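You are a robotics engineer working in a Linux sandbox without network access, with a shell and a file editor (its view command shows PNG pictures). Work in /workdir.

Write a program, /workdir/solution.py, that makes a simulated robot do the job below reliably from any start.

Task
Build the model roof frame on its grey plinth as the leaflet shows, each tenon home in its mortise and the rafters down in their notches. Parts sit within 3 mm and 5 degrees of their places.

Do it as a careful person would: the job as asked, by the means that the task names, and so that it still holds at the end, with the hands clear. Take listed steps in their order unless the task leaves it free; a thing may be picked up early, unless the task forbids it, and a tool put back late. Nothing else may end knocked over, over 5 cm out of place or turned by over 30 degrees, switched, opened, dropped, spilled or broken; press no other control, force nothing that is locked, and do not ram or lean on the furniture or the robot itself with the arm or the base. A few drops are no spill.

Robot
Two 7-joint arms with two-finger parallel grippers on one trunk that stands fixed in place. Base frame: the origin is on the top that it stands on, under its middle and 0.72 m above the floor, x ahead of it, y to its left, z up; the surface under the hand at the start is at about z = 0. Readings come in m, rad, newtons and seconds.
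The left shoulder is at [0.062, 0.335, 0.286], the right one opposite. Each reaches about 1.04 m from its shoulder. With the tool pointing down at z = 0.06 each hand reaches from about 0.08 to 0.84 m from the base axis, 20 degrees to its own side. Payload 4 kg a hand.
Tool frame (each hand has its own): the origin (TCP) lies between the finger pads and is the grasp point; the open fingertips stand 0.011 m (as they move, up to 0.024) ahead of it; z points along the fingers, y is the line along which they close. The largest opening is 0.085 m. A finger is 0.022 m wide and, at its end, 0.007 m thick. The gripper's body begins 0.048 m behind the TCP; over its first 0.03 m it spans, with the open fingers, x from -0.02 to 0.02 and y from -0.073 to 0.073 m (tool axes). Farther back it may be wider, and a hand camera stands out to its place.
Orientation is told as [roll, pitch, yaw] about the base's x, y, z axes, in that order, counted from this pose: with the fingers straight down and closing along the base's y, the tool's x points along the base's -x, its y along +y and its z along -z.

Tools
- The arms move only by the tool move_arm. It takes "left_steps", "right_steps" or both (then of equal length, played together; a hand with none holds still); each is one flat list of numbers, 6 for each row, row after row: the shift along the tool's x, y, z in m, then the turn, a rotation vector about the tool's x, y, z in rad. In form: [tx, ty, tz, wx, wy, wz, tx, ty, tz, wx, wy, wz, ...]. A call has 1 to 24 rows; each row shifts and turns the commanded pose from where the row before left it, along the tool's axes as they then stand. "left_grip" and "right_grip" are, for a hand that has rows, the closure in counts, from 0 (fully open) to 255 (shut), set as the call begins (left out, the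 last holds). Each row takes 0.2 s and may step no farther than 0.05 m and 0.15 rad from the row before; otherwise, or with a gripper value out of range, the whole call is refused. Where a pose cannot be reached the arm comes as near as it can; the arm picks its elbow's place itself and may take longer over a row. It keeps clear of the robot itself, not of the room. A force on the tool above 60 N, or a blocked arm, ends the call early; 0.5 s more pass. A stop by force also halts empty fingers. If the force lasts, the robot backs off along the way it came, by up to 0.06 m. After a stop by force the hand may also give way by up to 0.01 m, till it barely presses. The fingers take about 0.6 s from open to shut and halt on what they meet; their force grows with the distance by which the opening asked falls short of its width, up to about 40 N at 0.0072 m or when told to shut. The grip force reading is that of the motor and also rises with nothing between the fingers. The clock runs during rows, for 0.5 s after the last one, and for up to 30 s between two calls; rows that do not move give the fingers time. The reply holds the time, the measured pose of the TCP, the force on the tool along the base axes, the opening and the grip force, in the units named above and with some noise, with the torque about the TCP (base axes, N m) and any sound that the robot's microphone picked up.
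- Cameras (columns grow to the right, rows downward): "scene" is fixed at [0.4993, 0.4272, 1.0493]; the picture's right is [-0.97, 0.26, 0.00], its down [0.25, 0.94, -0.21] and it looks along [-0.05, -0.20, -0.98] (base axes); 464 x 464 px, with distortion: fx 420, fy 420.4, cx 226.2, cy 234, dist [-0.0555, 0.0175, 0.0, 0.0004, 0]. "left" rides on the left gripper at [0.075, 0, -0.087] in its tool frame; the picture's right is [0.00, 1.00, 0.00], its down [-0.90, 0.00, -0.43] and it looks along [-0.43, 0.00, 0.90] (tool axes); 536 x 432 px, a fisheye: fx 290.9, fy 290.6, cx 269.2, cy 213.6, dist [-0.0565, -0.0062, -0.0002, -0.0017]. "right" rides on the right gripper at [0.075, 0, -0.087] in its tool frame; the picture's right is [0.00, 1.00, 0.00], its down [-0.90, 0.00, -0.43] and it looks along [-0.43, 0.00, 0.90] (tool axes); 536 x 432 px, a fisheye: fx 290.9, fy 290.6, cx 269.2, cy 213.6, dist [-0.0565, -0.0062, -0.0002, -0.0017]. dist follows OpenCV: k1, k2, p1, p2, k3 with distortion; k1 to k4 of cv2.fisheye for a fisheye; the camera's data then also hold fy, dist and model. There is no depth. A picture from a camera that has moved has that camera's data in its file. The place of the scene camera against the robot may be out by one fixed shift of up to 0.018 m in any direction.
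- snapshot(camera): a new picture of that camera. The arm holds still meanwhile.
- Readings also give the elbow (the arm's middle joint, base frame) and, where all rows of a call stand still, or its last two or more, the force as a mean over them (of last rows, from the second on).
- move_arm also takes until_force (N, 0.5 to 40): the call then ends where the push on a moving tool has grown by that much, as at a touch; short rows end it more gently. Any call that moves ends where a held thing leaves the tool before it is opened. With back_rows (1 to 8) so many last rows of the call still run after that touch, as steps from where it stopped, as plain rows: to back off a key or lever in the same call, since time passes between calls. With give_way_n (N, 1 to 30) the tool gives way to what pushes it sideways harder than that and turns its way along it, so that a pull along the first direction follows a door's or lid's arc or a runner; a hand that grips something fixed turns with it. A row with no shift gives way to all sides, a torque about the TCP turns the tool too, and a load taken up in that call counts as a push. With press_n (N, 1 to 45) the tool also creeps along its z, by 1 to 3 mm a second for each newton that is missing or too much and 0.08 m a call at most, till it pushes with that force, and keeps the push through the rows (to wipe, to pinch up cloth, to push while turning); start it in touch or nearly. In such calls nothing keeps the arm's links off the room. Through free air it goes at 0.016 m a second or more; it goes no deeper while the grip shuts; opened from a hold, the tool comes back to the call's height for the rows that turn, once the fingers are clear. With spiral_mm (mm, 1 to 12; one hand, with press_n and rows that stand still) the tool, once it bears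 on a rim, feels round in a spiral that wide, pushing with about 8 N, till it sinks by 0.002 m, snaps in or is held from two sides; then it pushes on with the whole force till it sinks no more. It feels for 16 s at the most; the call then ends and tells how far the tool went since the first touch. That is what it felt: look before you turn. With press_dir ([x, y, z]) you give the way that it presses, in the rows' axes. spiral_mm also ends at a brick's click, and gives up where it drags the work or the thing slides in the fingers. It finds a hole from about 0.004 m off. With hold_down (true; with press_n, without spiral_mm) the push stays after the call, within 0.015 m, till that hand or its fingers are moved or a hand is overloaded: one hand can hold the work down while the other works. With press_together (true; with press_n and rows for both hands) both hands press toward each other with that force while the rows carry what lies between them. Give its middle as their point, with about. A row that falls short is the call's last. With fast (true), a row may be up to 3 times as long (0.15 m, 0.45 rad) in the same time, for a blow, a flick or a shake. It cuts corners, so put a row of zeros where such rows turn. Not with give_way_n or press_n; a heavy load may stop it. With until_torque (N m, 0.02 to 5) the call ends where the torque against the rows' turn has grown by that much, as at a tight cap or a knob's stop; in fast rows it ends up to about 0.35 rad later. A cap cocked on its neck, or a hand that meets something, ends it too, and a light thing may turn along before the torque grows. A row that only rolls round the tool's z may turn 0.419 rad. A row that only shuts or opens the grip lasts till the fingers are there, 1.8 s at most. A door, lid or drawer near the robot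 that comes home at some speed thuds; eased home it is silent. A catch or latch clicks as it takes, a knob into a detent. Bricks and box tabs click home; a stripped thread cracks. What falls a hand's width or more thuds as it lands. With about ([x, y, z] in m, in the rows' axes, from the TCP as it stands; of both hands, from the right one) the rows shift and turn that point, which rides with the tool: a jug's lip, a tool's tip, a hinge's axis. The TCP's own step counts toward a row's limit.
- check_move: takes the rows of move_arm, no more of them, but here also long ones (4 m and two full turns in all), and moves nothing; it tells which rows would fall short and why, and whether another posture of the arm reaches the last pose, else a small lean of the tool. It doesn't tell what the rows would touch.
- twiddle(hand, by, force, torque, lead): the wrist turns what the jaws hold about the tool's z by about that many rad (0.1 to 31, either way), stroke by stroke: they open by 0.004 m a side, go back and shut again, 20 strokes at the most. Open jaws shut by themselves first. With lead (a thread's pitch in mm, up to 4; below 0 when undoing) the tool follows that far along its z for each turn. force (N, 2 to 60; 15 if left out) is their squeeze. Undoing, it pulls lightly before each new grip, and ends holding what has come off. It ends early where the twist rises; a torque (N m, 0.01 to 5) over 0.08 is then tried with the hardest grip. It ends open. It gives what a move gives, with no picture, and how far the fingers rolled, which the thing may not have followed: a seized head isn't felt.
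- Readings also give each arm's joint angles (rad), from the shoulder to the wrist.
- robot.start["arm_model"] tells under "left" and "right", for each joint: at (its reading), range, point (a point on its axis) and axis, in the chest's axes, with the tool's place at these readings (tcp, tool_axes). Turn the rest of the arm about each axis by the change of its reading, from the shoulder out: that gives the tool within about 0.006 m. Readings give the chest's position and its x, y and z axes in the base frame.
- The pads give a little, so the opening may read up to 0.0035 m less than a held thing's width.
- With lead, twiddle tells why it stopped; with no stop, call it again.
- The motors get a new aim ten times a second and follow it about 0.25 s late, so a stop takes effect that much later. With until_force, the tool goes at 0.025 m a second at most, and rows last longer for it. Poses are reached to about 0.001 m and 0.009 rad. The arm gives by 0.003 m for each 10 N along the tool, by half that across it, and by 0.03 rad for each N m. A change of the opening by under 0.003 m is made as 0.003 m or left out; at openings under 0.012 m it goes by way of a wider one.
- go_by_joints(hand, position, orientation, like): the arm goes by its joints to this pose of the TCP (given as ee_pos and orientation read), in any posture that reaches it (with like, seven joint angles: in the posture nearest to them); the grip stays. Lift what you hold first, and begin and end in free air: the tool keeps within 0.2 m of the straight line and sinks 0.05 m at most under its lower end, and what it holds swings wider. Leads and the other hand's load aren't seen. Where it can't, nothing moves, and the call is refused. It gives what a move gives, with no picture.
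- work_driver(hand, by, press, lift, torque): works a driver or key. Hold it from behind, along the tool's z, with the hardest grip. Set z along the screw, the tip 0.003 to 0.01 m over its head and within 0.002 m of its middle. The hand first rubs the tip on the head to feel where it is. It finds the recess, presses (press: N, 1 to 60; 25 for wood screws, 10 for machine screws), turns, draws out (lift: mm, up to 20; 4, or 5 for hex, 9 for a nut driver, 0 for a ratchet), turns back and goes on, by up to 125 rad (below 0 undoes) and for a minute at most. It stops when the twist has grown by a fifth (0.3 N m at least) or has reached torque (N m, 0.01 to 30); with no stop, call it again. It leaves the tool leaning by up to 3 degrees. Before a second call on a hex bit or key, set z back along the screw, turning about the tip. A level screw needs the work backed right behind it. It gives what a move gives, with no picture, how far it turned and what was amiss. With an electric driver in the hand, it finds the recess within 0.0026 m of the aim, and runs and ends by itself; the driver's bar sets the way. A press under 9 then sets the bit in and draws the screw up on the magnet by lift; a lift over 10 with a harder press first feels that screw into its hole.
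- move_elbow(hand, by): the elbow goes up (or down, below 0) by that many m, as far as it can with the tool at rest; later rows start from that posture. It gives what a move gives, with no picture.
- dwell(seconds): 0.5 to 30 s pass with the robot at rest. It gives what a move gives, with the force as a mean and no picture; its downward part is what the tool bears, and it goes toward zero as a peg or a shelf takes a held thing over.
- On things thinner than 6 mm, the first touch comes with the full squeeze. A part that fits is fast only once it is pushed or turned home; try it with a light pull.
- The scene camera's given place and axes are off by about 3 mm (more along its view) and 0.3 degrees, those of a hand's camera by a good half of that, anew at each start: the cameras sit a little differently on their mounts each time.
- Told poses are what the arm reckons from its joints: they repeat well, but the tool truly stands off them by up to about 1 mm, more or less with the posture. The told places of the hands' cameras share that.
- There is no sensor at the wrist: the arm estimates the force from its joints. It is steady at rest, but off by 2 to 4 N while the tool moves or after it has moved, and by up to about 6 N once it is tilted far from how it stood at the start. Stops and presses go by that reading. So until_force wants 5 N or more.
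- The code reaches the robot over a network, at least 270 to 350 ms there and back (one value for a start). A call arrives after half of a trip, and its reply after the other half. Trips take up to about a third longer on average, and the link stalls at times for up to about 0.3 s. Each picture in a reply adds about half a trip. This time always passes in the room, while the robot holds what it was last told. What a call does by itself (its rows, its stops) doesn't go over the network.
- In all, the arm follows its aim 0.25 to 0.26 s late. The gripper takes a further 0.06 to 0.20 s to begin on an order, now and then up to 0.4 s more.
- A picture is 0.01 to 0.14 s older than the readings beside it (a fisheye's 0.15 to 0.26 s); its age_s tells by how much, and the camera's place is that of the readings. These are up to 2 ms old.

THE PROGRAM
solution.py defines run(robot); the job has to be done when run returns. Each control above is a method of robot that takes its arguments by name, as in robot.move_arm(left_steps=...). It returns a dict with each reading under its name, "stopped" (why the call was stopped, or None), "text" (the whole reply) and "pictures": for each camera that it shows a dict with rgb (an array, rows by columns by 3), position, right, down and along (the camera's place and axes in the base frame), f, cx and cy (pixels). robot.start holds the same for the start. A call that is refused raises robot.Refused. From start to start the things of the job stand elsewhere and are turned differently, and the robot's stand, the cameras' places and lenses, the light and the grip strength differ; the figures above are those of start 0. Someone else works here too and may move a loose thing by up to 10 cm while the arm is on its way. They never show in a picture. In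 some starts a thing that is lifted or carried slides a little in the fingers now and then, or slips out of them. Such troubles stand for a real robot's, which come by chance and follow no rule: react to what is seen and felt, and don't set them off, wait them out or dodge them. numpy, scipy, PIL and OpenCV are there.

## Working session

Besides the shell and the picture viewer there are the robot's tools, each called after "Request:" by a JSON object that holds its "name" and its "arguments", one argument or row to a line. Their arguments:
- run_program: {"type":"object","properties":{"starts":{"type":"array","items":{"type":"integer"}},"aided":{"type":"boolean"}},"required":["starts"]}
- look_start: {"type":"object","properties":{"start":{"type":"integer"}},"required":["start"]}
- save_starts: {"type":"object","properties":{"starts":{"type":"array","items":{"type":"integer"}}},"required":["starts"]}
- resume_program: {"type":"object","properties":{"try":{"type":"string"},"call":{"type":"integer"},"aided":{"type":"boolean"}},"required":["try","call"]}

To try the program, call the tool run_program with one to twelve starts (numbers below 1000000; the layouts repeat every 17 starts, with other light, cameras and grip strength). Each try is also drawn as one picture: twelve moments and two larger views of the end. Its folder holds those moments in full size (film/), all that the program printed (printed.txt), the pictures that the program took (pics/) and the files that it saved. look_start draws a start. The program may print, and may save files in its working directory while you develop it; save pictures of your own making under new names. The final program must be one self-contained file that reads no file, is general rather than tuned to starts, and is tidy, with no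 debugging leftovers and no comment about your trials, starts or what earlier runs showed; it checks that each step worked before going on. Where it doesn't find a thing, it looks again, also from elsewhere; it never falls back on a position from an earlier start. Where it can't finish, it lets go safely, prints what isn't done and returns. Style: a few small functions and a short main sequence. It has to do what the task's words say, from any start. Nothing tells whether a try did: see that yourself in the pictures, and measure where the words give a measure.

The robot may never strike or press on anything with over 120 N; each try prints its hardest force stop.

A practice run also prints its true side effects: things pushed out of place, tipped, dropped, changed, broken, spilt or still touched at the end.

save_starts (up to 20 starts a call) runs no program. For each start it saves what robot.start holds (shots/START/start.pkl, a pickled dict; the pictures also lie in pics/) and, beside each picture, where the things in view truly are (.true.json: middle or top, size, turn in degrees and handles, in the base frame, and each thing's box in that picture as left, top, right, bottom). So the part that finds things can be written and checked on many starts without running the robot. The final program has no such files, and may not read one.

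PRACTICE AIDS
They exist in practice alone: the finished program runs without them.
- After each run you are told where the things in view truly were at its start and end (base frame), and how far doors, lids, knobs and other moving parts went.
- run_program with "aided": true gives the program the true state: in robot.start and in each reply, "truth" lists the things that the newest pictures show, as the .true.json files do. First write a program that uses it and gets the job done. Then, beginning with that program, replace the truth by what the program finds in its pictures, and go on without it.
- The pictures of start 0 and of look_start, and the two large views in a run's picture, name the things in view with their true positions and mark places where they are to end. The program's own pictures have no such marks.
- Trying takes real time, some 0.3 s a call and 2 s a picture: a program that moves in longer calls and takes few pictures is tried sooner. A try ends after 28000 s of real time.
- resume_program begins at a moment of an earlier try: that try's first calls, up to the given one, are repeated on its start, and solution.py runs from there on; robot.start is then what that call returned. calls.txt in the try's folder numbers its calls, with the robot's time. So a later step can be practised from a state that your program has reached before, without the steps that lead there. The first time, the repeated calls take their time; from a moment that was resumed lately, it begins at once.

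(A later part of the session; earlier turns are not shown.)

```bash
cd /workdir && cat src/g_job.py src/h_main.py
```

```text
# ---------------------------------------------------------------- the work

COUNTS = {RAFTER: 4, LONG: 4, PURLIN: 3, TIE: 2, SHORT: 2}
SURE = .7
SURVEY = [(-120, 125, 175, -90), (-205, 10, 190, -90), (10, 20, 190, -90), (200, 0, 170, -90),
          (180, -10, 170, -260), (-20, 10, 190, -260), (-170, 50, 200, -180), (-160, -40, 175, -135)]


class Job:
    """What is known of the table, and the moves that build the frame."""

    def __init__(self, robot):
        self.robot, self.arm, self.steps = robot, Arm(robot, 'left'), leaflet()
        self.mat = self.mat_size = self.plinth = self.held = self.first_hold = None
        self.loose, self.built, self.holders = [], {}, []
        self.tours = self.tries = self.doubt = self.fresh = 0

    @property
    def parts(self):
        return [part for part in (self.plinth, *self.built.values(), *self.loose, self.held) if part]

    @property
    def to_do(self):
        return [step for step in self.steps if step not in self.built]

    def place_of(self, step):
        return self.plinth.T @ step.pose

    def is_on_top(self, step):
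        return not any(step in other.carriers for other in self.built)

    # ------------------------------------------------------------ moving

    def room(self, without=None):
        """Everything the hand could touch, with table and mat counted 3 mm low."""
        ground = [box((500, 0, -53), (2000, 2000, 100)), box((*self.arm.shoulder[:2], 150), (130, 130, 420))]
        ground += placed(self.mat, [box((0, 0, -8), (*self.mat_size, 10))])
        solid = [b for part in self.parts if part is not without and not part.held for b in part.boxes()]
        return Body(solid + self.holders, ground)

    def hand(self):
        """The hand as one solid, and its load, which counts as hanging lower too while its pose is in doubt."""
        opening, load = self.arm.opening, self.held.boxes() if self.held else []
        between = box((0, 0, fingertip(opening) - 40), (22, opening, 80))
        return Body(hand_boxes(opening) + [between] + load + placed(shift(*-self.doubt * self.arm.aim[2, :3]), load))

    def go(self, *poses, **options):
        """Moves the tool; any stop but a touch that was asked for is trouble."""
        stop = self.arm.move(*poses, **options)
        if stop and 'as was asked' not in stop:
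            raise Trouble(stop)
        return stop

    def clear_above(self, T):
        """The tool's pose T, raised until hand and load have room."""
        room, hand = self.room(), self.hand()
        poses = [self.arm.within_reach(shift(0, 0, lift) @ T) for lift in range(0, 150, 5)]
        return next((pose for pose in poses if room.gap_to(hand, pose) > 12), poses[-1])

    def way_up(self, T):
        """The nearest pose beside T from which hand and load can rise without catching on anything."""
        room, hand = self.room(), self.hand()
        least = min(room.gap_to(hand, T), 4) - 1
        asides = [shift(mm * np.cos(a), mm * np.sin(a)) @ T for mm in (12, 25, 45) for a in np.arange(8) * np.pi / 4]
        for pose in map(self.arm.within_reach, [T, T @ shift(0, 0, -35)] + asides if least > -2.5 else []):
            column = [self.arm.within_reach(shift(0, 0, lift) @ pose) for lift in range(8, 170, 8)]
            if all(room.gap_to(hand, on_way) > least for on_way in self.arm.between(T, pose, 8) + column):
                if norm(gap(T, pose)) > 5: print('  way up', show(T), show(pose))  # dbg
                return pose
        return T

    def travel(self, goal):
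        """Goes up, across at the least height that clears everything, and down."""
        arm, room, hand = self.arm, self.room(), self.hand()
        arm.raise_elbow()
        start, end = self.way_up(arm.aim), self.way_up(goal)
        for height in np.arange(min(start[2, 3], end[2, 3]), 420, 15):
            A, B = (arm.within_reach(shift(0, 0, max(0, height - T[2, 3])) @ T) for T in (start, end))
            margin = 6 if norm(gap(A, B) * (1, 1, 1, 200, 200, 200)) < 100 else 25
            if all(room.gap_to(hand, arm.within_reach(T)) > margin for T in [A, B] + arm.between(A, B, 15)):
                return self.go(start, A, A, *map(arm.within_reach, arm.between(A, B)), B, end, goal)
        raise Trouble('no free way')

    # ------------------------------------------------------------ looking

    def locate_mat(self):
        picture = self.robot.snapshot(camera='scene')['pictures']['scene']
        found = find_mat(View(picture, np.eye(4), Frame(camera_pose(picture))))
        if found is None or found[1] < 300:
            raise Trouble('the mat is not in view')
        self.mat, self.mat_size = found[0], np.array(found[1:])

    def locate_plinth(self, views):
        """Fits the plinth where it was or where its colour shows; the first fit also calibrates the camera."""
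        mount, old = self.arm.mount, self.plinth
        guesses = [old.T] * bool(old) if old else []
        guesses += (find_plinth(views, self.mat) or [])[:1]
        for guess in guesses:
            plinth = Part(PLINTH, guess)
            cover = [Part(p.shape, guess @ inv(old.T) @ p.T) for p in self.built.values()] + [self.held] * bool(self.held)
            camera = {} if old else {mount: spread(3, .5)}
            adjust(views, [plinth], {plinth: spread((8, 8, .3), (.3, .3, 3)), **camera}, cover, (10, 8, 6, 5, 4, 3, 2, 2))
            adjust(views, [plinth], {plinth: spread((5, 5, .2), (.1, .1, 2)), **camera, **{v: spread(.5, .1) for v in views}}, cover)
            if support(views, [plinth], cover)[0] > .5:
                break
        else:
            raise Trouble('the plinth is not in view')
        for part in self.built.values():
            part.T = plinth.T @ inv(old.T) @ part.T
        if not old:
            patch = apply(plinth.T, ground_points((-60, 60, -40, 20), 10, 0)).reshape(-1, 3)
            mount.white = np.median(np.vstack([view.sample(view.project(patch)) for view in views]), 0)
        self.plinth = plinth

    def tour(self):
        """Pictures of the whole table, from other places each time."""
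        if self.mat is None:
            self.locate_mat()
        top = max([122] + [apply(part.T, part.shape.points)[:, 2].max() for part in self.built.values()])
        top += self.hand().points[:, 2].max() + 30
        aside = min(self.tours, 1) * 30 * np.array([np.cos(2.4 * self.tours), np.sin(2.4 * self.tours)])
        self.tours += 1
        start, views = self.way_up(self.arm.aim) if self.plinth else self.arm.aim, []
        self.go(start, self.arm.within_reach(shift(0, 0, max(0, top + 20 - start[2, 3])) @ start))
        for x, y, z, yaw in SURVEY:
            self.arm.raise_elbow()
            goal = self.arm.within_reach(self.mat @ pointing_down(*(aside + (x, y)), max(z, top), yaw))
            self.go(goal, opening=None if self.held else 85)
            views.append(self.arm.look())
        return views

    def missing(self, shape):
        return COUNTS[shape] - sum(part.shape is shape for part in self.parts)

    def survey(self):
        """Finds the plinth, what stands built on it, and the loose parts, looking twice if any is missing."""
        before, self.loose, self.fresh = self.loose, [], True
        for levels in ((SURE, .63), (SURE, .63, .5)):
            views = self.tour()
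            self.locate_plinth(views)
            self.review(views)
            evidence = Evidence(views)
            for least, shape in itertools.product(levels, COUNTS):
                if self.missing(shape):
                    guesses = [part.T for part in before if part.shape is shape]
                    guesses += evidence.peaks(shape, usual_poses(shape, self.plinth.T), self.missing(shape) + 12)
                    guesses += Swarm(evidence, shape, self.parts).peaks(16) if least < SURE else []
                    self.loose += find_parts(views, shape, guesses, self.missing(shape), self.parts, least)
            print('survey', STATE['n'], len(self.built), ' '.join('%s(%d,%d,%d,t%d)' % (p.shape.name[0] + '%.2f' % p.trust, *p.T[:3, 3], round(np.degrees(np.arccos(p.T[2, 2])))) for p in self.loose))  # dbg
            if not any(map(self.missing, COUNTS)):
                break
        self.holders = self.holders or [b for part in self.loose for b in holder_boxes(part)]

    def review(self, views):
        """Strikes the topmost parts that are no longer home off the built ones, and adds any that are."""
        ready = [step for step in self.steps if all(c is None or c in self.built for c in step.carriers)]
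        for step in ready[::-1]:
            if self.is_on_top(step):
                part = self.built.pop(step, None) or Part(step.shape, self.place_of(step))
                if self.missing(step.shape) and self.is_seated(step, part, best_views(views, part.T)):
                    self.built[step] = part

    def measure(self, views, spreads=None):
        """Fits the views to the plinth and what is built, and any given parts ({part: spread}) to the views."""
        free = {**{view: spread(.6, .06) for view in views}, **(spreads or {})}
        adjust(views, list(dict.fromkeys([self.plinth, *self.built.values(), *(spreads or {})])), free, self.parts)

    def is_seated(self, step, part, views):
        """Whether the pictures show the part at home in the step's place."""
        adjust(views, [part], {part: spread(1.2, 1.5)}, self.parts)
        mm, degrees = misfit(part, self.place_of(step))
        share = support(views, [part], self.parts)[0]
        print('  seated %s %.2f' % (part.shape.name, share), deg(gap(nearest_equal(part.shape, self.place_of(step), part.T), part.T)))  # dbg
        place = nearest_equal(part.shape, self.place_of(step), part.T)
        part.T = place @ twist(gap(place, part.T) * (1, 1, 0, 0, 0, 1))
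        return share > .55 and mm < 2.5 and degrees < 4.8

    def feel(self, view):
        """Updates the held part's pose in the fingers from a picture; returns whether the picture shows it so."""
        part, before = self.held, self.held.T
        if self.arm.opening < 5:
            raise Trouble('the %s is not in the fingers' % part.shape.name)
        expected = held_hits(view, part, self.parts)[1]

        def fit_from(T, mm=3., degrees=4.):
            part.T = T
            adjust([view], [part], {part: in_fingers(T, mm, degrees)}, self.parts)
            found, count = held_hits(view, part, self.parts)
            change = [norm(gap(inv(old), inv(part.T)) * (1, 1, 1, 57, 57, 57)) for old in (before, self.first_hold)]
            return np.mean(found / (np.maximum(count, expected) + 1)) - min(change[0], change[1] + 1, 6) / 40, part.T

        fits = [fit_from(before, .3, .4), fit_from(self.first_hold, .3, .4), fit_from(before)]
        for aside in (0, -6, 6, -12, 12):
            fits += [fit_from(shift(aside, 0, slid + 12) @ turn(Y, tipped) @ shift(0, 0, -12) @ self.first_hold)
                     for slid in (0, 3, 6, 10, 14, -5) for tipped in (0, -4, 4, -10, 10)]
            share, part.T = max(fits, key=lambda fit: fit[0])
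            if share > .45:
                break
        if share < .62 or norm(deg(gap(inv(before), inv(part.T)))) > .8: print('    feel', STATE['n'], np.array([share] + [f[0] for f in fits[:3]]), deg(gap(inv(before), inv(part.T))))  # dbg
        known = share > .42 and not (part.shape in POSTS and self.arm.opening < 14)
        part.T, self.doubt = (part.T, 0) if known else (self.first_hold, 45)
        return known

    def watch_load(self):
        """A picture that shows how the part lies in the fingers."""
        view = self.arm.look()
        if not self.feel(view):
            raise Trouble('the %s has slid in the fingers' % self.held.shape.name)
        return view

    # ------------------------------------------------------------ planning

    def awkwardness(self, room, hand, poses):
        """Cost of tool poses by their reach and their room; inf if one will not do. The limits ease once a part is held."""
        ease = 3 * bool(self.held)
        if not all(T[2, 2] < -.33 + ease / 25 and self.arm.reaches(T, ease) for T in poses):
            return np.inf
        space = min(room.gap_to(hand, T) for T in poses)
        span, _, roll = self.arm.posture(poses[0])
        cost = 2 * max(0, 5 - space) + 10 * max(0, 1.5 - space) + max(0, abs(roll) - 110) / 10 + max(0, 320 - span) / 12
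        return np.inf if space < 1.5 - ease else cost

    def free_spots(self, part, lay):
        """Room and pose of the freest spots of the mat, for a part turned so."""
        solids, spots, chosen = self.room(part).solids, [], []
        for yaw in range(0, 360, 90):
            T = resting(part.shape, turn(Z, yaw) @ lay, 0)
            points = wire(placed(T, part.shape.boxes[:2]), 15)
            for x, y in itertools.product(range(-200, 300, 20), range(-126, 127, 14)):
                spot, inland = self.mat @ shift(x, y), (self.mat_size / 2 - abs(points[:, :2] + (x, y))).min()
                if inland > 8 and 250 < norm(spot[:2, 3] - self.arm.shoulder[:2]) < 700:
                    spots.append((min(45, distance(apply(spot, points), solids).min()) + min(inland, 60) / 6, spot @ T))
        for space, T in sorted(spots, key=lambda spot: -spot[0]):
            if space > 22 and len(chosen) < 24 and all(norm(gap(T, other) * (1, 1, 1, 99, 99, 99)) > 40 for _, other in chosen):
                chosen.append((space + 5 * RANDOM.random(), T))
        return chosen

    def rests(self, part):
        """Cost and pose for setting a part down on the mat, to be gripped anew."""
        return [(cost - space / 4, pose, False) for cost, lay in lays(part)
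                for space, T in self.free_spots(part, lay) for pose in equals(part.shape, T)]

    def destination(self, step, hold, width, room, rests):
        """Cost and choice of where a part held so goes next: to the step's place, if there is a step, or to a rest."""
        hand = body_of_hand(round(width) + 3)
        places = [(0, T, True) for T in equals(step.shape, self.place_of(step))] if step else []
        return cheapest(places + rests, lambda T, _: self.awkwardness(room, hand, [T @ hold, shift(0, 0, 45) @ T @ hold]))

    def plan(self, step, part):
        """Cost and choice of the best grasp on a part."""
        here, room, rests, body, onward = self.room(), self.room(part), self.rests(part), Body(part.shape.boxes), {}

        def surcharge(reach, hold, width, slack):
            T = part.T @ reach
            cost = self.awkwardness(here, body_of_hand(round(width + slack)), [T, T @ shift(0, 0, -20), T @ shift(0, 0, -50)])
            if cost == np.inf:
                return cost
            key = hold.tobytes(), part.shape is step.shape and part in self.loose and is_firm(part.shape, reach)
            if key not in onward:
                onward[key] = self.destination(key[1] and step, hold, width if reach is hold else 18, room, rests)[0]
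            return cost + onward[key] + (reach is not hold) * 4 * max(0, -room.gap_to(body, T @ inv(hold)))

        return cheapest([(*option, slack) for option in grasps(part) for slack in (12, 5.5)], surcharge)

    # ------------------------------------------------------------ handling

    def choose(self, step):
        """The next part to take, and its grasp: one astray on the plinth, the handiest for the step, or one in their way."""
        def nearness(part):
            return min([distance(apply(part.T, part.shape.core), other.boxes()).min() for other in sure], default=np.inf)

        astray = [part for part in self.loose if (abs(apply(inv(self.plinth.T), part.T[:3, 3])[:2]) < PLINTH.high[:2]).all()]
        wanted = sorted(astray or [part for part in self.loose if part.shape is step.shape],
                        key=lambda part: abs(norm(part.T[:2, 3] - self.arm.shoulder[:2]) - 400))
        sure = [part for part in wanted if part.trust > .66]
        neighbours = sorted([part for part in self.loose if part not in wanted and nearness(part) < 70], key=nearness)
        topmost = [self.built[done] for done in self.steps[::-1] if astray and sure and done in self.built and self.is_on_top(done)]
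        for part in wanted + neighbours + topmost:
            choice = self.plan(step, part)[1]
            if choice:
                return part, choice
        raise Trouble('no %s that can be taken' % step.shape.name)

    def approach(self, step):
        """Hovers over a part until the picture shows it where the grasp was planned."""
        for attempt in range(4):
            part, (cost, reach, hold, width, slack) = self.choose(step)
            print('  pick', show(part.T), 'cost %.1f' % cost, show(reach @ turn(Y, 180)), round(width), slack)  # dbg
            self.go(self.arm.aim, opening=width + slack)
            self.travel(part.T @ reach @ shift(0, 0, -50))
            before = part.T
            share, part.T = refit(self.arm.look(), part, [other for other in self.parts if other is not part])
            print('  hover %.2f' % share, deg(gap(before, part.T)))  # dbg
            if share < (.75 if part.shape in BEAMS and not self.fresh else .48):
                break
            if max(misfit(part, before)) < 3 and self.arm.reaches(part.T @ reach, 2):
                return part, reach, hold, width
        raise Trouble('the %s is not where it was seen' % part.shape.name)

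    def pick(self, step):
        part, reach, hold, width = self.approach(step)
        pose, self.fresh = part.T @ reach, False
        self.go(pose @ shift(0, 0, -22))
        if self.go(pose, until_force=18) and norm(gap(self.arm.told, pose)[:3]) > 4:
            raise Trouble('the fingers met something')
        self.go(pose, opening=0)
        self.held = Part(part.shape, twist(gap(self.arm.told, pose) * (1, 0, 1, 0, 1, 0)) @ inv(hold), held=True)
        self.first_hold, self.tries, self.doubt = self.held.T, 2 * (part in self.loose and is_firm(part.shape, reach)), 0
        self.loose = [other for other in self.loose if other is not part]
        self.built = {done: other for done, other in self.built.items() if other is not part}
        print('  gripped', self.arm.opening, deg(gap(self.arm.told, pose)), self.arm.force)  # dbg
        self.go(self.arm.within_reach(shift(0, 0, 25) @ pose), step=12)
        if not 7 < self.arm.opening < width + 2.7:
            raise Trouble('the grasp missed')

    def release(self, by):
        """Lets go of the part and draws the fingers back."""
        self.go(self.arm.aim, opening=self.arm.opening + by)
        self.held, back = None, self.arm.aim @ shift(0, 0, -25)
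        self.go(back, self.arm.within_reach(shift(0, 0, 30) @ back), step=15)

    def set_down(self, T):
        """Lowers the held part onto the mat at the pose T and lets go."""
        part = Part(self.held.shape, fallen(self.held.shape, T))
        self.travel(shift(0, 0, 15 + self.doubt) @ T @ inv(self.held.T))
        self.feel(self.arm.look())
        self.go(shift(0, 0, -1.5) @ T @ inv(self.held.T), until_force=8)
        print('  down', deg(gap(T, self.arm.told @ self.held.T)), self.arm.force)  # dbg
        self.release(4 if part.shape in BEAMS and misfit(part, T)[1] > 10 or self.arm.opening > 30 else 9)
        self.loose.append(part)
        print('  lies', show(self.loose[-1].T))  # dbg

    def mouths(self, step, hover):
        """Where the step's joints are now, from pictures taken beside them."""
        carriers = [self.built[carrier] for carrier in step.carriers if carrier]
        views = []
        for side in (-1, 1) * (len(carriers) > 1):
            self.travel(self.clear_above(hover @ shift(-45, 35 * side, -10)))
            views.append(self.watch_load())
        if views:
            self.measure(views, {part: spread((.4, .4, .02), (.08, .08, 1)) for part in carriers})
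            print('  carriers', ['%.2f/%d' % support(views, [part], self.parts) for part in carriers])  # dbg
            if any(share < .4 and count > 20 for share, count in (support(views, [part], self.parts) for part in carriers)):
                raise Trouble('the frame is not as it was built')
        mouths = apply(self.plinth.T, step.mouths)
        for i, carrier in enumerate(step.carriers):
            if carrier:
                T = self.built[carrier].T
                mouths[i, :2] = apply(T @ inv(nearest_equal(carrier.shape, self.place_of(carrier), T)), mouths[i])[:2]
        if carriers: print('  mouths', (apply(inv(self.plinth.T), mouths) - step.mouths)[:, :2].ravel())  # dbg
        return mouths

    def fit(self, step, place):
        """Feels the held part into its joints, one after the other, and pushes it home; returns its pose."""
        hover = shift(0, 0, step.depth + 14) @ place
        mouths = self.mouths(step, hover @ inv(self.held.T))
        ends = apply(self.plinth.T, step.mouths) - step.depth * Z
        self.travel(hover @ inv(self.held.T))
        inside, pushes = np.zeros(len(mouths), bool), 0
        for attempt in range(25):
            view = self.watch_load()
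            self.measure([view])
            pose = view.T @ self.held.T
            offsets = apply(pose @ inv(place), ends) - mouths
            heights = offsets[:, 2]
            inside = heights < np.where(inside, -1.5, -2.6)
            print('   ', STATE['n'], (offsets @ self.plinth.T[:3, :3]).ravel(), 'F', self.arm.force, 'err', deg(gap(self.arm.aim, self.arm.told))[:3], 'view', gap(view.told, view.T)[:3], '%.2f' % support([view], [self.plinth, *self.built.values()], self.parts)[0])  # dbg
            if support([view], [self.plinth, *self.built.values()], self.parts)[0] < .35:
                raise Trouble('the frame is not where it was')
            if pushes and heights.max() < 1 + .4 * pushes - step.depth:
                return pose

            def tool(heights, exact, aside=np.zeros(3)):
                wanted = mouths + np.outer(heights, Z) + np.outer(~inside, aside)
                return view.told @ inv(view.T) @ aligned(place, ends, wanted, exact) @ inv(self.held.T)

            if inside.all() and pushes < 5:
                level = np.ones(len(mouths))
                self.go(tool(level * heights.mean() - 1, inside), tool(level * (-step.depth - 2), inside), until_force=10)
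                pushes += 1
                continue
            sought = ~inside if len(inside) != 2 else np.arange(2) == np.argmin(inside)
            if not sought.any():
                break
            aside = .25 * np.sqrt(attempt) * np.array([np.cos(2.4 * attempt), np.sin(2.4 * attempt), 0])
            over = np.where(inside, -6., 2.5)
            lifted = shift(0, 0, 3 * (heights.min() < 2 and not inside.any())) @ self.arm.told
            self.go(lifted, *[tool(over, sought, aside)] * 2, tool(np.where(sought, -4.5, over), sought, aside), step=10)
            pushes = 0
        raise Trouble('the %s does not go in' % step.shape.name)

    def build(self, step):
        """One go at a step: a part is fitted, or else laid down so that it can be gripped better."""
        if not self.held:
            self.pick(step)
        ready = self.feel(self.arm.look()) and self.tries and self.held.shape is step.shape
        cost, choice = self.destination(ready and step, inv(self.held.T), self.arm.opening, self.room(), self.rests(self.held))
        if choice is None:
            raise Trouble('the %s cannot be brought anywhere as it is held' % self.held.shape.name)
        _, place, final = choice
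        print('  destination %.1f' % cost, show(place), 'hold', show(inv(self.held.T) @ turn(Y, 180)))  # dbg
        if not final:
            return self.set_down(place)
        self.tries -= 1
        part = Part(step.shape, self.fit(step, place))
        self.release(9)
        view = self.arm.look()
        self.measure([view])
        if not self.is_seated(step, part, [view]):
            raise Trouble('the %s is not seated' % step.shape.name)
        self.built[step] = part

    def recover(self):
        """Gets the hand clear after trouble and looks at everything anew."""
        if self.held:
            self.arm.move(self.arm.aim, opening=0)
            if self.arm.opening < 5:
                self.held = None
        self.arm.move(self.arm.within_reach(shift(0, 0, 15) @ self.arm.aim))
        if self.held:
            self.feel(self.arm.look())
        self.survey()

    def give_up(self):
        """Lays down whatever is still held, on the mat or else where it is, and takes the hand clear."""
        arm, self.tries = self.arm, 0
        if self.held:
            with contextlib.suppress(Trouble):
                self.build(self.steps[0])
        if self.held:
            arm.move(arm.within_reach(shift(0, 0, -arm.aim[2, 3]) @ arm.aim), until_force=8)
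            arm.move(arm.aim, opening=arm.opening + 9)
        arm.move(arm.within_reach(shift(0, 0, 80) @ arm.aim))




def park(arm):
    """Takes the idle arm up and out of the way."""
    arm.move(shift(0, 0, 380 - arm.aim[2, 3]) @ arm.aim, pointing_down(330, -230, 400, -20))


def run(robot):
    job, surveyed, patience = Job(robot), False, 40
    troubles = 0  # dbg
    if restore(job, job.steps): surveyed = not CFG.get('recover')  # dbg
    else:  # dbg
     park(Arm(robot, 'right'))
    while patience > 0 and (job.to_do or not surveyed):
        left = len(job.to_do)
        try:
            if surveyed:
                checkpoint(job, job.steps, job.to_do[0], troubles)  # dbg
                job.build(job.to_do[0])
                surveyed, patience = bool(job.to_do), patience - (len(job.to_do) >= left)
            else:
                job.recover()
                surveyed = True
        except (Trouble, robot.Refused) as trouble:
            print('Trouble:', trouble)
            troubles += 1  # dbg
            checkpoint(job, job.steps, (job.to_do or job.steps)[0], troubles)  # dbg
            surveyed, patience = False, patience - 2
    if patience > 0:
        return print('The frame is built.')
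    job.give_up()
    print('Not done:', ', '.join(step.shape.name for step in job.to_do) or 'the last check')
```

```bash
cd /workdir && cat src/d_arm.py src/e_find.py
```

```text
# ---------------------------------------------------------------- the arm

class Trouble(Exception):
    """A step went wrong; it may be tried again."""


def pointing_down(x, y, z, yaw):
    return shift(x, y, z) @ turn(Z, yaw) @ turn(Y, 180)


class Arm:
    """One arm: its commanded pose (aim), its measured pose (told) and its camera."""

    def __init__(self, robot, side):
        self.robot, self.side = robot, side
        self.read(robot.start)
        self.aim = self.told
        model = robot.start['arm_model'][side]
        shoulder, elbow, wrist = np.array(model['point'])[1::2] * 1000
        self.shoulder = shoulder + np.array(robot.start['chest position']) * 1000
        self.upper, self.fore = norm(elbow - shoulder), norm(wrist - elbow)
        self.length = norm(np.array(model['tcp']) * 1000 - wrist)
        self.mount = Frame(inv(self.told) @ camera_pose(robot.start['pictures'][side]))

    def read(self, reply):
        self.told = shift(*np.array(reply[self.side + '_ee_pos']) * 1000)
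        self.told[:3, :3] = Rotation.from_euler('xyz', reply[self.side + '_orientation']).as_matrix()
        self.told = self.told @ turn(Y, 180)
        self.opening = reply[self.side + '_width'] * 1000
        self.force = np.array(reply[self.side + '_force'])
        self.elbow = np.array(reply[self.side + '_elbow']) * 1000

    def posture(self, T):
        """Distance from shoulder to wrist, and the wrist's bend and roll (degrees), with the elbow up."""
        to_wrist = T[:3, 3] - self.length * T[:3, 2] - self.shoulder
        span = norm(to_wrist)
        hinge = np.cross(Z, to_wrist) / norm(to_wrist[:2])
        droop = np.arccos(np.clip((span ** 2 + self.fore ** 2 - self.upper ** 2) / (2 * span * self.fore), -1, 1))
        forearm = turn(hinge, np.degrees(droop))[:3, :3] @ to_wrist / span
        axis = np.cross(T[:3, 2], forearm)
        return span, np.degrees(np.arccos(forearm @ T[:3, 2])), np.degrees(np.arctan2(axis @ T[:3, 0], axis @ T[:3, 1]))

    def reaches(self, T, ease):
        span, bend, roll = self.posture(T)
        return 261 - 2 * ease < span < self.upper + self.fore - 6 + ease and 8 - ease < bend < 110 + ease \
            and abs(roll) < 150 + 3 * ease

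    def within_reach(self, T):
        """The pose shifted toward or away from the shoulder, and turned, as far as the arm's reach and wrist need."""
        for _ in range(8):
            *level, up = T[:3, 3] - self.length * T[:3, 2] - self.shoulder
            span = np.clip(norm([*level, up]), 262, self.upper + self.fore - 7)
            T = shift(*np.array(level) * (np.sqrt(span ** 2 - up ** 2) / norm(level) - 1), 0) @ T
            _, bend, roll = self.posture(T)
            if bend < 110:
                break
            T = T @ turn((np.sin(np.radians(roll)), np.cos(np.radians(roll)), 0), (bend - 109) / 2)
        return T

    def between(self, A, B, step=45.):
        """Poses from A to B on a straight line, rolling the way round that the wrist allows."""
        roll = self.posture(B)[2] - self.posture(A)[2]
        swing = gap(A, B @ turn(Z, -roll))[3:]
        whole = norm(swing + np.radians(roll) * Z)
        count = int(max(norm(B[:3, 3] - A[:3, 3]) / step, whole / (step / 330)) - 1e-6) + 1
        poses = []
        for s in np.arange(1, count + 1) / count:
            poses.append(A @ twist(np.r_[0, 0, 0, swing * s]) @ turn(Z, roll * s))
            poses[-1][:3, 3] = A[:3, 3] + s * (B[:3, 3] - A[:3, 3])
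        return poses

    def move(self, *goals, opening=None, step=45., **options):
        """Goes through the goals; returns why it stopped early, or None."""
        poses = [self.aim]
        for goal in goals:
            poses += self.between(poses[-1], goal, step)
        if opening is not None:
            options[self.side + '_grip'] = int(np.clip(255 - 3 * opening, 0, 255))
        for first in range(0, len(poses) - 1, 24):
            leg = poses[first:first + 25]
            rows = np.array([gap(a, b) for a, b in zip(leg, leg[1:])]) * np.repeat([.001, 1], 3)
            reply = self.robot.move_arm(**{self.side + '_steps': rows.ravel().tolist()}, **options)
            self.read(reply)
            self.aim = leg[-1]
            if reply['stopped'] or 'out of reach' in reply['text']:
                self.aim = self.stopped_at(leg) if 'as was asked' in str(reply['stopped']) else self.told
                return reply['stopped'] or 'out of reach'
        drift = gap(self.aim, self.told)
        if norm(self.force) < 4.5 and norm(drift[:3]) < 3:
            self.aim = self.aim @ twist(.35 * drift)

    def stopped_at(self, leg):
        """The commanded pose after a touch: on the rows' line, as far along as the tool got."""
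        poses = [T for a, b in zip(leg, leg[1:]) for T in self.between(a, b, max(.1, norm(gap(a, b)[:3]) / 20))]
        return min([leg[0]] + poses, key=lambda T: norm(T[:3, 3] - self.told[:3, 3]))

    def raise_elbow(self):
        """Brings the elbow back up if it has sagged to one side."""
        to_wrist = self.told[:3, 3] - self.length * self.told[:3, 2] - self.shoulder
        span = norm(to_wrist)
        along = min((span ** 2 + self.upper ** 2 - self.fore ** 2) / (2 * span), self.upper)
        top = self.shoulder[2] + (along * to_wrist[2] + np.sqrt(self.upper ** 2 - along ** 2) * norm(to_wrist[:2])) / span
        if top - self.elbow[2] > 20:
            print('  elbow', top - self.elbow[2], np.degrees(STATE['last']['left_joint angles']).round())  # dbg
            self.read(self.robot.move_elbow(hand=self.side, by=(top - self.elbow[2] - 3) / 1000))
            print('  elbow', top - self.elbow[2], np.degrees(STATE['last']['left_joint angles']).round(), deg(gap(self.aim, self.told)))  # dbg

    def look(self):
        picture = self.robot.snapshot(camera=self.side)['pictures'][self.side]
        return View(picture, self.told, self.mount, self.opening)


# ---------------------------------------------------------------- finding things

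TABLE = 100, 1050, -20, 440


def ground_points(area, step, z):
    x, y = np.meshgrid(np.arange(area[0], area[1], step), np.arange(area[2], area[3], step))
    return np.stack([x, y, np.full_like(x, z, float)], -1)


def greenness(rgb):
    return (rgb[..., 1] - rgb[..., 0]) / (rgb.sum(-1) + 30)


# Each wood's colour against the plinth's, as log red/green, log green/blue and log brightness, and the leeway.
WOODS = {LONG: ((.35, .5, -.8), (.17, .35, .6)), TIE: ((.33, .35, -.25), (.11, .25, .8)),
         PURLIN: ((.21, .45, -.1), (.14, .17, .8)), RAFTER: ((.06, .25, .1), (.2, .25, .7))}
WOODS[SHORT] = WOODS[LONG]


def likeness(view, rgb, shape):
    r, g, b = np.moveaxis(np.log((rgb + 2) / view.mount.white), -1, 0)
    colour, leeway = np.float32(WOODS[shape])
    return np.exp(-(((np.stack([r - g, g - b, g], -1) - colour) / leeway) ** 2).sum(-1))


def outline(mask, points):
    """Pose, length and width of the rectangle round the mask's largest patch; None without one."""
    count, labels, stats, _ = cv2.connectedComponentsWithStats(mask.astype(np.uint8))
    if count < 2:
        return None
    patch = points[labels == 1 + stats[1:, cv2.CC_STAT_AREA].argmax()]
    (x, y), (a, b), angle = cv2.minAreaRect(patch[:, :2].astype(np.float32))
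    angle = (angle + 90 * (b > a) + 90) % 180 - 90
    return shift(x, y, patch[0, 2]) @ turn(Z, angle), max(a, b), min(a, b)


def find_mat(view):
    points = ground_points((0, 1200, -600, 600), 4, 9)
    uv = view.project(points)
    green = (greenness(view.sample(uv)) > .04) & view.covers(uv) & (view.sample(uv)[..., 1] > view.sample(uv)[..., 2])
    return outline(cv2.morphologyEx(green.astype(np.uint8), cv2.MORPH_CLOSE, np.ones((11, 11))), points)


def find_plinth(views, mat):
    """The plinth's rough pose: the large grey patch on the mat."""
    points = apply(mat, ground_points((-340, 340, -150, 150), 2, 22))
    votes = seen = 0
    for view in views:
        uv = view.project(points)
        rgb = view.sample(uv)
        valid = view.covers(uv) & (rgb.max(-1) > 70)
        votes = votes + valid * (rgb.min(-1) > .65 * rgb.max(-1)) * (greenness(rgb) < .03)
        seen = seen + valid
    grey = cv2.morphologyEx((votes > .5 * seen).astype(np.uint8), cv2.MORPH_OPEN, np.ones((5, 5)))
    return outline(grey, points)


class Evidence:
    """How well the pictures show a wood's colour, or an edge of some direction, over each spot of the table."""

    STEP, PAD, HALF, SCALE = 2, 66, 400, 230

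    def __init__(self, views):
        self.corner = np.array(TABLE[::2], float)
        self.size = ((np.array(TABLE[1::2]) - self.corner) // self.STEP).astype(int)
        self.rays = ground_points((-self.HALF, self.HALF) * 2, 1, -self.SCALE) / self.SCALE
        self.views = views
        self.rgb, self.gradients, self.weights = zip(*map(self.straight_down, views))
        self.features, self.levels = {}, {}

    def straight_down(self, view):
        """Colours, gradients and weights of a picture redrawn as if it looked straight down."""
        eye = view.camera()[:3, 3]
        uv = view.project(eye + self.rays)
        rgb = view.sample(uv)
        coarse = eye + 400 * self.rays[4::8, 4::8]
        hand = hidden(coarse.reshape(-1, 3), eye, grown(placed(view.T, view.hand), 2)).reshape(coarse.shape[:2])
        weight = (view.covers(uv) & ~hand.repeat(8, 0).repeat(8, 1)) / norm(self.rays) ** 3
        wood = cv2.dilate((greenness(rgb / view.mount.white * 170) < 0).astype(np.float32), np.ones((5, 5)))
        gx, gy = (cv2.Sobel(rgb, -1, *order, scale=.25) for order in ((1, 0), (0, 1)))
        return rgb, [(a * b).sum(-1) * wood for a, b in ((gx, gx), (gx, gy), (gy, gy))], weight.astype(np.float32)

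    def edges(self, tangent):
        way = np.array(tangent[:2]) + (tangent[2] * self.rays[..., :2] if tangent[2] else 0)
        c, s = np.moveaxis(way / (norm(way)[..., None] + 1e-9), -1, 0).astype(np.float32)
        for xx, xy, yy in self.gradients:
            lengthwise = abs(c * c * xx + 2 * c * s * xy + s * s * yy)
            clear = np.maximum(np.sqrt(abs(xx + yy - lengthwise)) - np.sqrt(lengthwise) - 3, 0)
            yield cv2.dilate(clear / (clear + 10), np.ones((3, 3)))

    def level(self, z, feature):
        """The map at height z for a feature: a shape (its colour) or an edge's direction."""
        if feature not in self.features:
            maps = self.edges(feature) if isinstance(feature, tuple) else map(
                likeness, self.views, self.rgb, itertools.repeat(feature))
            self.features[feature] = [(255 * image).astype(np.uint8) for image in maps]
        if (z, feature) not in self.levels:
            total, weights = 0, 1e-7
            for view, *images in zip(self.views, self.weights, self.features[feature]):
                eye = view.camera()[:3, 3]
                k = self.SCALE / max(eye[2] - z, 20)
                origin = (self.corner - self.PAD * self.STEP - eye[:2]) * k + self.HALF
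                w, e = (cv2.warpAffine(image, np.c_[np.eye(2) * k * self.STEP, origin], self.size + 2 * self.PAD,
                                       flags=cv2.WARP_INVERSE_MAP | cv2.INTER_LINEAR) for image in images)
                total, weights = total + w * e * k, weights + w * k
            self.levels[z, feature] = (total / weights).astype(np.uint8)
        return self.levels[z, feature]

    def mean(self, points, features):
        total = np.zeros(self.size[::-1], np.uint16)
        for point, feature in zip(points, features):
            i, j = np.round(point[:2] / self.STEP).astype(int) + self.PAD
            total += self.level(round(point[2] / 3) * 3, feature)[j:j + self.size[1], i:i + self.size[0]]
        return total * np.float32(1 / 255 / len(points))

    def score(self, shape, T):
        """Match of the shape's colour and its upper and upright edges, for the pose T shifted to each spot."""
        top = (np.maximum(shape.n1 @ T[2, :3], shape.n2 @ T[2, :3]) > .5) & ~shape.concave
        index = top | (abs(shape.tangents @ T[2, :3]) > .9) & (shape.length > 25)
        ways = shape.tangents[index] @ T[:3, :3].T
        ways = np.round(4 * ways * np.sign(ways @ (.0101, .1003, 1))[:, None]) + 0.
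        edges = self.mean(apply(T, shape.points[index]), map(tuple, ways))
        return edges * (.3 + .7 * self.mean(apply(T, shape.core), itertools.repeat(shape)))

    def peaks(self, shape, poses, count):
        """The best few places of the shape, among the given poses and all their shifts."""
        best, which = np.zeros(self.size[::-1], np.float32), np.zeros(self.size[::-1], int)
        for number, T in enumerate(poses):
            score = self.score(shape, T)
            which[score > best] = number
            best = np.maximum(best, score)
        found = []
        for _ in range(count):
            j, i = np.unravel_index(best.argmax(), best.shape)
            found.append(shift(*(self.corner + self.STEP * np.array([i, j]))) @ poses[which[j, i]])
            cv2.circle(best, (i, j), 5, 0, -1)
        return found


class Swarm:
    """Random search for a part in any pose, in the redrawn pictures with the known parts blanked."""

    GROUNDS = np.array([0, 9, 21, 31, 117, 133])

    def __init__(self, evidence, shape, known):
        self.shape, self.images, self.blur = shape, [], None
        self.index = RANDOM.choice(np.flatnonzero(shape.length > 4), 56, replace=False)
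        for view, rgb, (xx, xy, yy), weight in zip(evidence.views, evidence.rgb, evidence.gradients, evidence.weights):
            eye, weight, colour = np.float32(view.camera()[:3, 3]), weight.copy(), likeness(view, rgb, shape)
            for solid in [b for part in known if part.shape is not PLINTH and not part.held for b in part.boxes()]:
                cv2.fillConvexPoly(weight, cv2.convexHull(self.pixels(eye, wire(grown([solid], 1), 999))[1]), 0)
            strength = np.sqrt(xx + yy)
            gain = np.maximum(strength - 3, 0) / (strength + 7) / (xx + yy + 1e-6) * cv2.dilate(colour, np.ones((5, 5))) ** .5
            contrast = np.maximum(colour - .8 * cv2.GaussianBlur(colour, (0, 0), 15), 0)
            self.images.append((eye, np.dstack([yy - xx, -2 * xy]) * gain[..., None], contrast, weight))

    @staticmethod
    def pixels(eye, points):
        rays = (points[..., :2] - eye[:2]) / np.maximum(eye[2] - points[..., 2:], 9)
        return rays, np.clip(Evidence.HALF + .5 + Evidence.SCALE * rays, 0, 2 * Evidence.HALF - 1).astype(np.int32)

    def focus(self, blur):
        """Makes the maps of edge direction, colour and weight; without a blur only the colour will count."""
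        self.blur, self.maps = blur, []
        for eye, edges, colour, weight in self.images:
            near, wide = (cv2.GaussianBlur(edges, (0, 0), sigma) for sigma in (.1 + .6 * blur, 2 + 2.5 * blur))
            self.maps.append((eye, np.dstack([(near - .8 * wide) * weight[..., None], colour * weight, weight])))

    def look(self, points):
        for eye, image in self.maps:
            rays, ij = self.pixels(eye, points)
            yield eye, rays, image.reshape(-1, 4).take(ij[..., 1] * len(image) + ij[..., 0], 0)

    def colour(self, points):
        total = sum(found for _, _, found in self.look(points))
        return total[..., 2] / (total[..., 3] + .3)

    def score(self, poses):
        shape, R, t = self.shape, np.float32(poses[:, :3, :3]).transpose(0, 2, 1), np.float32(poses[:, None, :3, 3])
        colour = self.colour(np.float32(shape.core) @ R + t).mean(1)
        sunk = np.minimum((poses[:, 2] @ shape.corners.T).min(1) + 2, 0) / 100
        if not self.blur:
            return colour + sunk
        points, tangents, *normals = (np.float32(a[self.index]) @ R for a in (shape.points, shape.tangents, shape.n1, shape.n2))
        total, weights = 0, 0
        for eye, rays, found in self.look(points + t):
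            front = np.maximum(*(np.einsum('nmi,nmi->nm', eye - t - points, n) for n in normals)) > 0
            u, v = np.moveaxis(tangents[..., :2] + tangents[..., 2:] * rays, -1, 0)
            total += front * (found[..., 0] * (u * u - v * v) + found[..., 1] * 2 * u * v) / (u * u + v * v + .02)
            weights += front * found[..., 3]
        return (.15 + colour) * total.sum(1) / (weights.sum(1) + 20) + sunk

    def seeds(self, count):
        """Poses on the wood's colour, most of them nearly level and resting on something."""
        spots = np.float32(RANDOM.uniform((*TABLE[::2], 0), (*TABLE[1::2], 170), (2 * count, 3)))
        chance = self.colour(spots).astype(float) ** 3
        yaws, tilts = Z * RANDOM.uniform(0, 7, (count, 1)), RANDOM.normal(0, (.7, .7, 0), (count, 3)) * RANDOM.random((count, 1)) ** 3
        R = Rotation.from_rotvec(yaws) * Rotation.from_rotvec(tilts) * Rotation.create_group('O')[RANDOM.integers(24, size=count)]
        poses = batch(R, RANDOM.choice(spots, count, p=chance / chance.sum()) - R.apply(RANDOM.choice(self.shape.core, count)))
        over = (poses[:, 2] @ self.shape.corners.T).min(1)[:, None] - self.GROUNDS
        poses[:, 2, 3] -= over[np.arange(count), abs(over).argmin(1)] * (RANDOM.random(count) < .8)
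        return poses

    def shaken(self, poses, mm):
        """The poses, each shifted, turned or flipped about one of the shape's boxes."""
        count = len(poses)
        which = RANDOM.integers(len(self.shape.boxes), size=count)
        frames, halves = (np.array(a)[which] for a in zip(*self.shape.boxes))
        step = RANDOM.normal(0, mm, (count, 6)) * RANDOM.random((count, 1)) * (RANDOM.random((count, 6)) < .45)
        flip = RANDOM.choice(np.eye(3), count) * RANDOM.choice(4, (count, 1), p=(.91, .03, .03, .03)) * np.pi / 2
        lever = np.sqrt(norm(halves)[:, None] ** 2 - halves ** 2) + 5
        return poses @ frames @ batch(Rotation.from_rotvec(step[:, 3:] / lever + flip), step[:, :3] * (1 + halves / 40)) @ inv(frames)

    @staticmethod
    def ranking(poses, score, crowding):
        """The poses' order by their scores, lowered for each better pose in the same patch of the table."""
        patch = poses[:, :2, 3] // 80 @ (1, 100)
        order = np.lexsort((-score, patch))
        better = np.arange(len(order)) - np.searchsorted(patch[order], patch[order])
        return order[np.argsort(-score[order] / (1 + crowding * better))]

    def peaks(self, count):
        """The best few poses that differ; the better ones breed as the search narrows."""
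        self.focus(0)
        poses = self.seeds(300000)
        for blur, keep, mm, rounds in ((0, 15000, 10, 15), (3, 6000, 8, 25), (2, 2000, 6, 40), (1, 900, 5, 60), (1, 400, 5, 100)):
            self.focus(blur)
            best = np.concatenate([self.score(some) for some in np.array_split(poses, 20)])
            order = self.ranking(poses, best, 10 / keep)[np.arange(keep) if keep > 2000 else np.arange(keep) ** 2 // keep]
            poses, best = poses[order], best[order]
            for _ in range(rounds):
                tried = self.shaken(poses, mm)
                score = self.score(tried)
                poses, best = np.where((score > best)[:, None, None], tried, poses), np.maximum(score, best)
        kept = []
        for i in np.argsort(-best):
            if (norm(self.shape.corners @ (poses[i] - poses[kept]).transpose(0, 2, 1)).mean(1) > 4).all():
                kept.append(i)
        return list(poses[kept][self.ranking(poses[kept], best[kept], .2)[:count]])


def resting(shape, R, ground):
    """The pose R raised so that the shape just touches the ground."""
    return shift(0, 0, ground - apply(R, shape.points)[:, 2].min()) @ R


def paint(views, part, others):
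    """How well the colours inside the part's outline fit its wood."""
    values = [0.]
    for view in views:
        points = apply(view.pose_of(part), part.shape.core)
        cover = placed(view.T, view.hand) + [b for other in others if other is not part for b in other.boxes()]
        uv = view.project(points)
        uv = uv[view.covers(uv) & ~hidden(points, view.camera()[:3, 3], cover)]
        if len(uv):
            values += list(likeness(view, view.sample(uv), part.shape))
    return np.mean(values)


def best_views(views, T):
    """The views that see a place from nearest and most steeply."""
    def rank(view):
        sight = view.camera()[:3, 3] - T[:3, 3]
        blocked = hidden(T[None, :3, 3], view.camera()[:3, 3], placed(view.T, view.hand))[0]
        return norm(sight) ** 2 / sight[2] * (1 + .5 * blocked + 2 * ~view.covers(view.project(T[:3, 3]), 30))
    return sorted(views, key=rank)[:4]


def loosely(part, mm, degrees):
    """The spread of a resting part's pose. Its height and lean are known best, but a beam may roll off an edge."""
    up = abs(part.T[2, :3])
    return spread(mm * (1 - .6 * up), degrees * (.3 + .7 * np.maximum(up, X * (part.shape in BEAMS))))


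def in_fingers(T, mm, degrees):
    """The spread of a held part's pose: it can slide and turn on the pads, but hardly leave their plane."""
    across = abs(T[1, :3])
    return spread(mm + (.3 - mm) * across, .4 + (degrees - .4) * across)


def distance(points, boxes):
    """Each point's least distance to the boxes; below zero inside."""
    frames, halves = map(np.array, zip(*boxes))
    out = abs((points - frames[:, None, :3, 3]) @ frames[:, :3, :3]) - halves[:, None]
    return (norm(np.maximum(out, 0)) + np.minimum(out.max(-1), 0)).min(0)


def overlaps(part, others):
    return (distance(apply(part.T, part.shape.core), [b for other in others for b in other.boxes()]) < 4.5).mean() > .35


def settle(views, shape, T, others):
    """The best fit near the pose T, also over a beam's four faces or over both kinds of upright post."""
    starts = [Part(shape, shift(x, y) @ T) for x, y in ((0, 0), (5, 0), (-5, 0), (0, 5), (0, -5))]
    if shape in BEAMS:
        starts = starts[:1] + [Part(shape, T @ turn(X, roll)) for roll in (90, 180, 270)]
    if shape is LONG and T[2, 2] > .9:
        starts += [Part(SHORT, part.T @ shift(0, 0, LONG.low[2] - SHORT.low[2])) for part in starts]

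    def worth(part):
        adjust(views, [part], {part: loosely(part, 4, 5)}, others, (4, 3, 3, 2, 2, 1.5, 1.2))
        share, count = support(views, [part], others)
        return (share - .4) * count
    return max(starts, key=worth)


def refit(view, part, others):
    """How well a loose part matches one picture, and its pose there; it may have shifted or rolled a little."""
    def fit_from(T, *wide):
        rival = Part(part.shape, T)
        adjust([view], [rival], {rival: loosely(rival, 2, 1.5)}, others, (*wide, 5, 4, 3, 2.5, 2, 1.5, 1.2, 1.2))
        share, count = support([view], [rival], others)
        return share * count / (count + 2), rival.T

    best = fit_from(part.T)
    if best[0] > .8:
        return best
    rolls, shifts = range(0, 360, 90) if part.shape in BEAMS else [0], range(-15, 16, 5)
    rivals = [fit_from(shift(x, y) @ part.T @ turn(X, roll), 9, 7) for roll in rolls for x in shifts for y in shifts]
    rivals = [(share, T) for share, T in rivals
              if share > max(best[0] + .1, .7) and paint([view], Part(part.shape, T), others) > .15]
    return max([best] + rivals, key=lambda fit: fit[0])


def credit(views, part, others):
    """How far to believe in a part: by its edges in all the views and in the second best, and by its colour.

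    Long straight edges are common, so a beam has to match better."""
    shares = [support([view], [part], others) for view in views]
    second = sorted(share * count / (count + 8) for share, count in shares)[-2]
    edges = (support(views, [part], others)[0] + second) / 2 - .08 * (part.shape in BEAMS)
    return edges * min(1, paint(views, part, others) / .17)


def find_parts(views, shape, guesses, wanted, known, least):
    """Up to the wanted number of parts of one shape, clear of the known ones and of each other."""
    fits, found = [], []
    for T in guesses:
        if not overlaps(Part(shape, T), known + [part for part in fits if part.trust > .76]):
            fits.append(settle(best_views(views, T), shape, T, known))
            fits[-1].trust = credit(best_views(views, T), fits[-1], known)
    for part in sorted(fits, key=lambda part: -part.trust):
        if part.trust > least and part.shape is shape and len(found) < wanted and not overlaps(part, known + found):
            part.T = max(equals(shape, part.T), key=lambda T: T[2, 2])
            found.append(part)
    return found


def usual_poses(shape, plinth):
    """Posts and rafters in their holders, which are square to the plinth, and beams on the table or mat."""
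    if shape in BEAMS:
        return [resting(shape, turn(Z, yaw), ground) for yaw in np.arange(0, 180, 1.) for ground in (1, 10)]
    return [resting(shape, turn(Z, heading(plinth) + 90 * (shape is RAFTER)), 11)]
```

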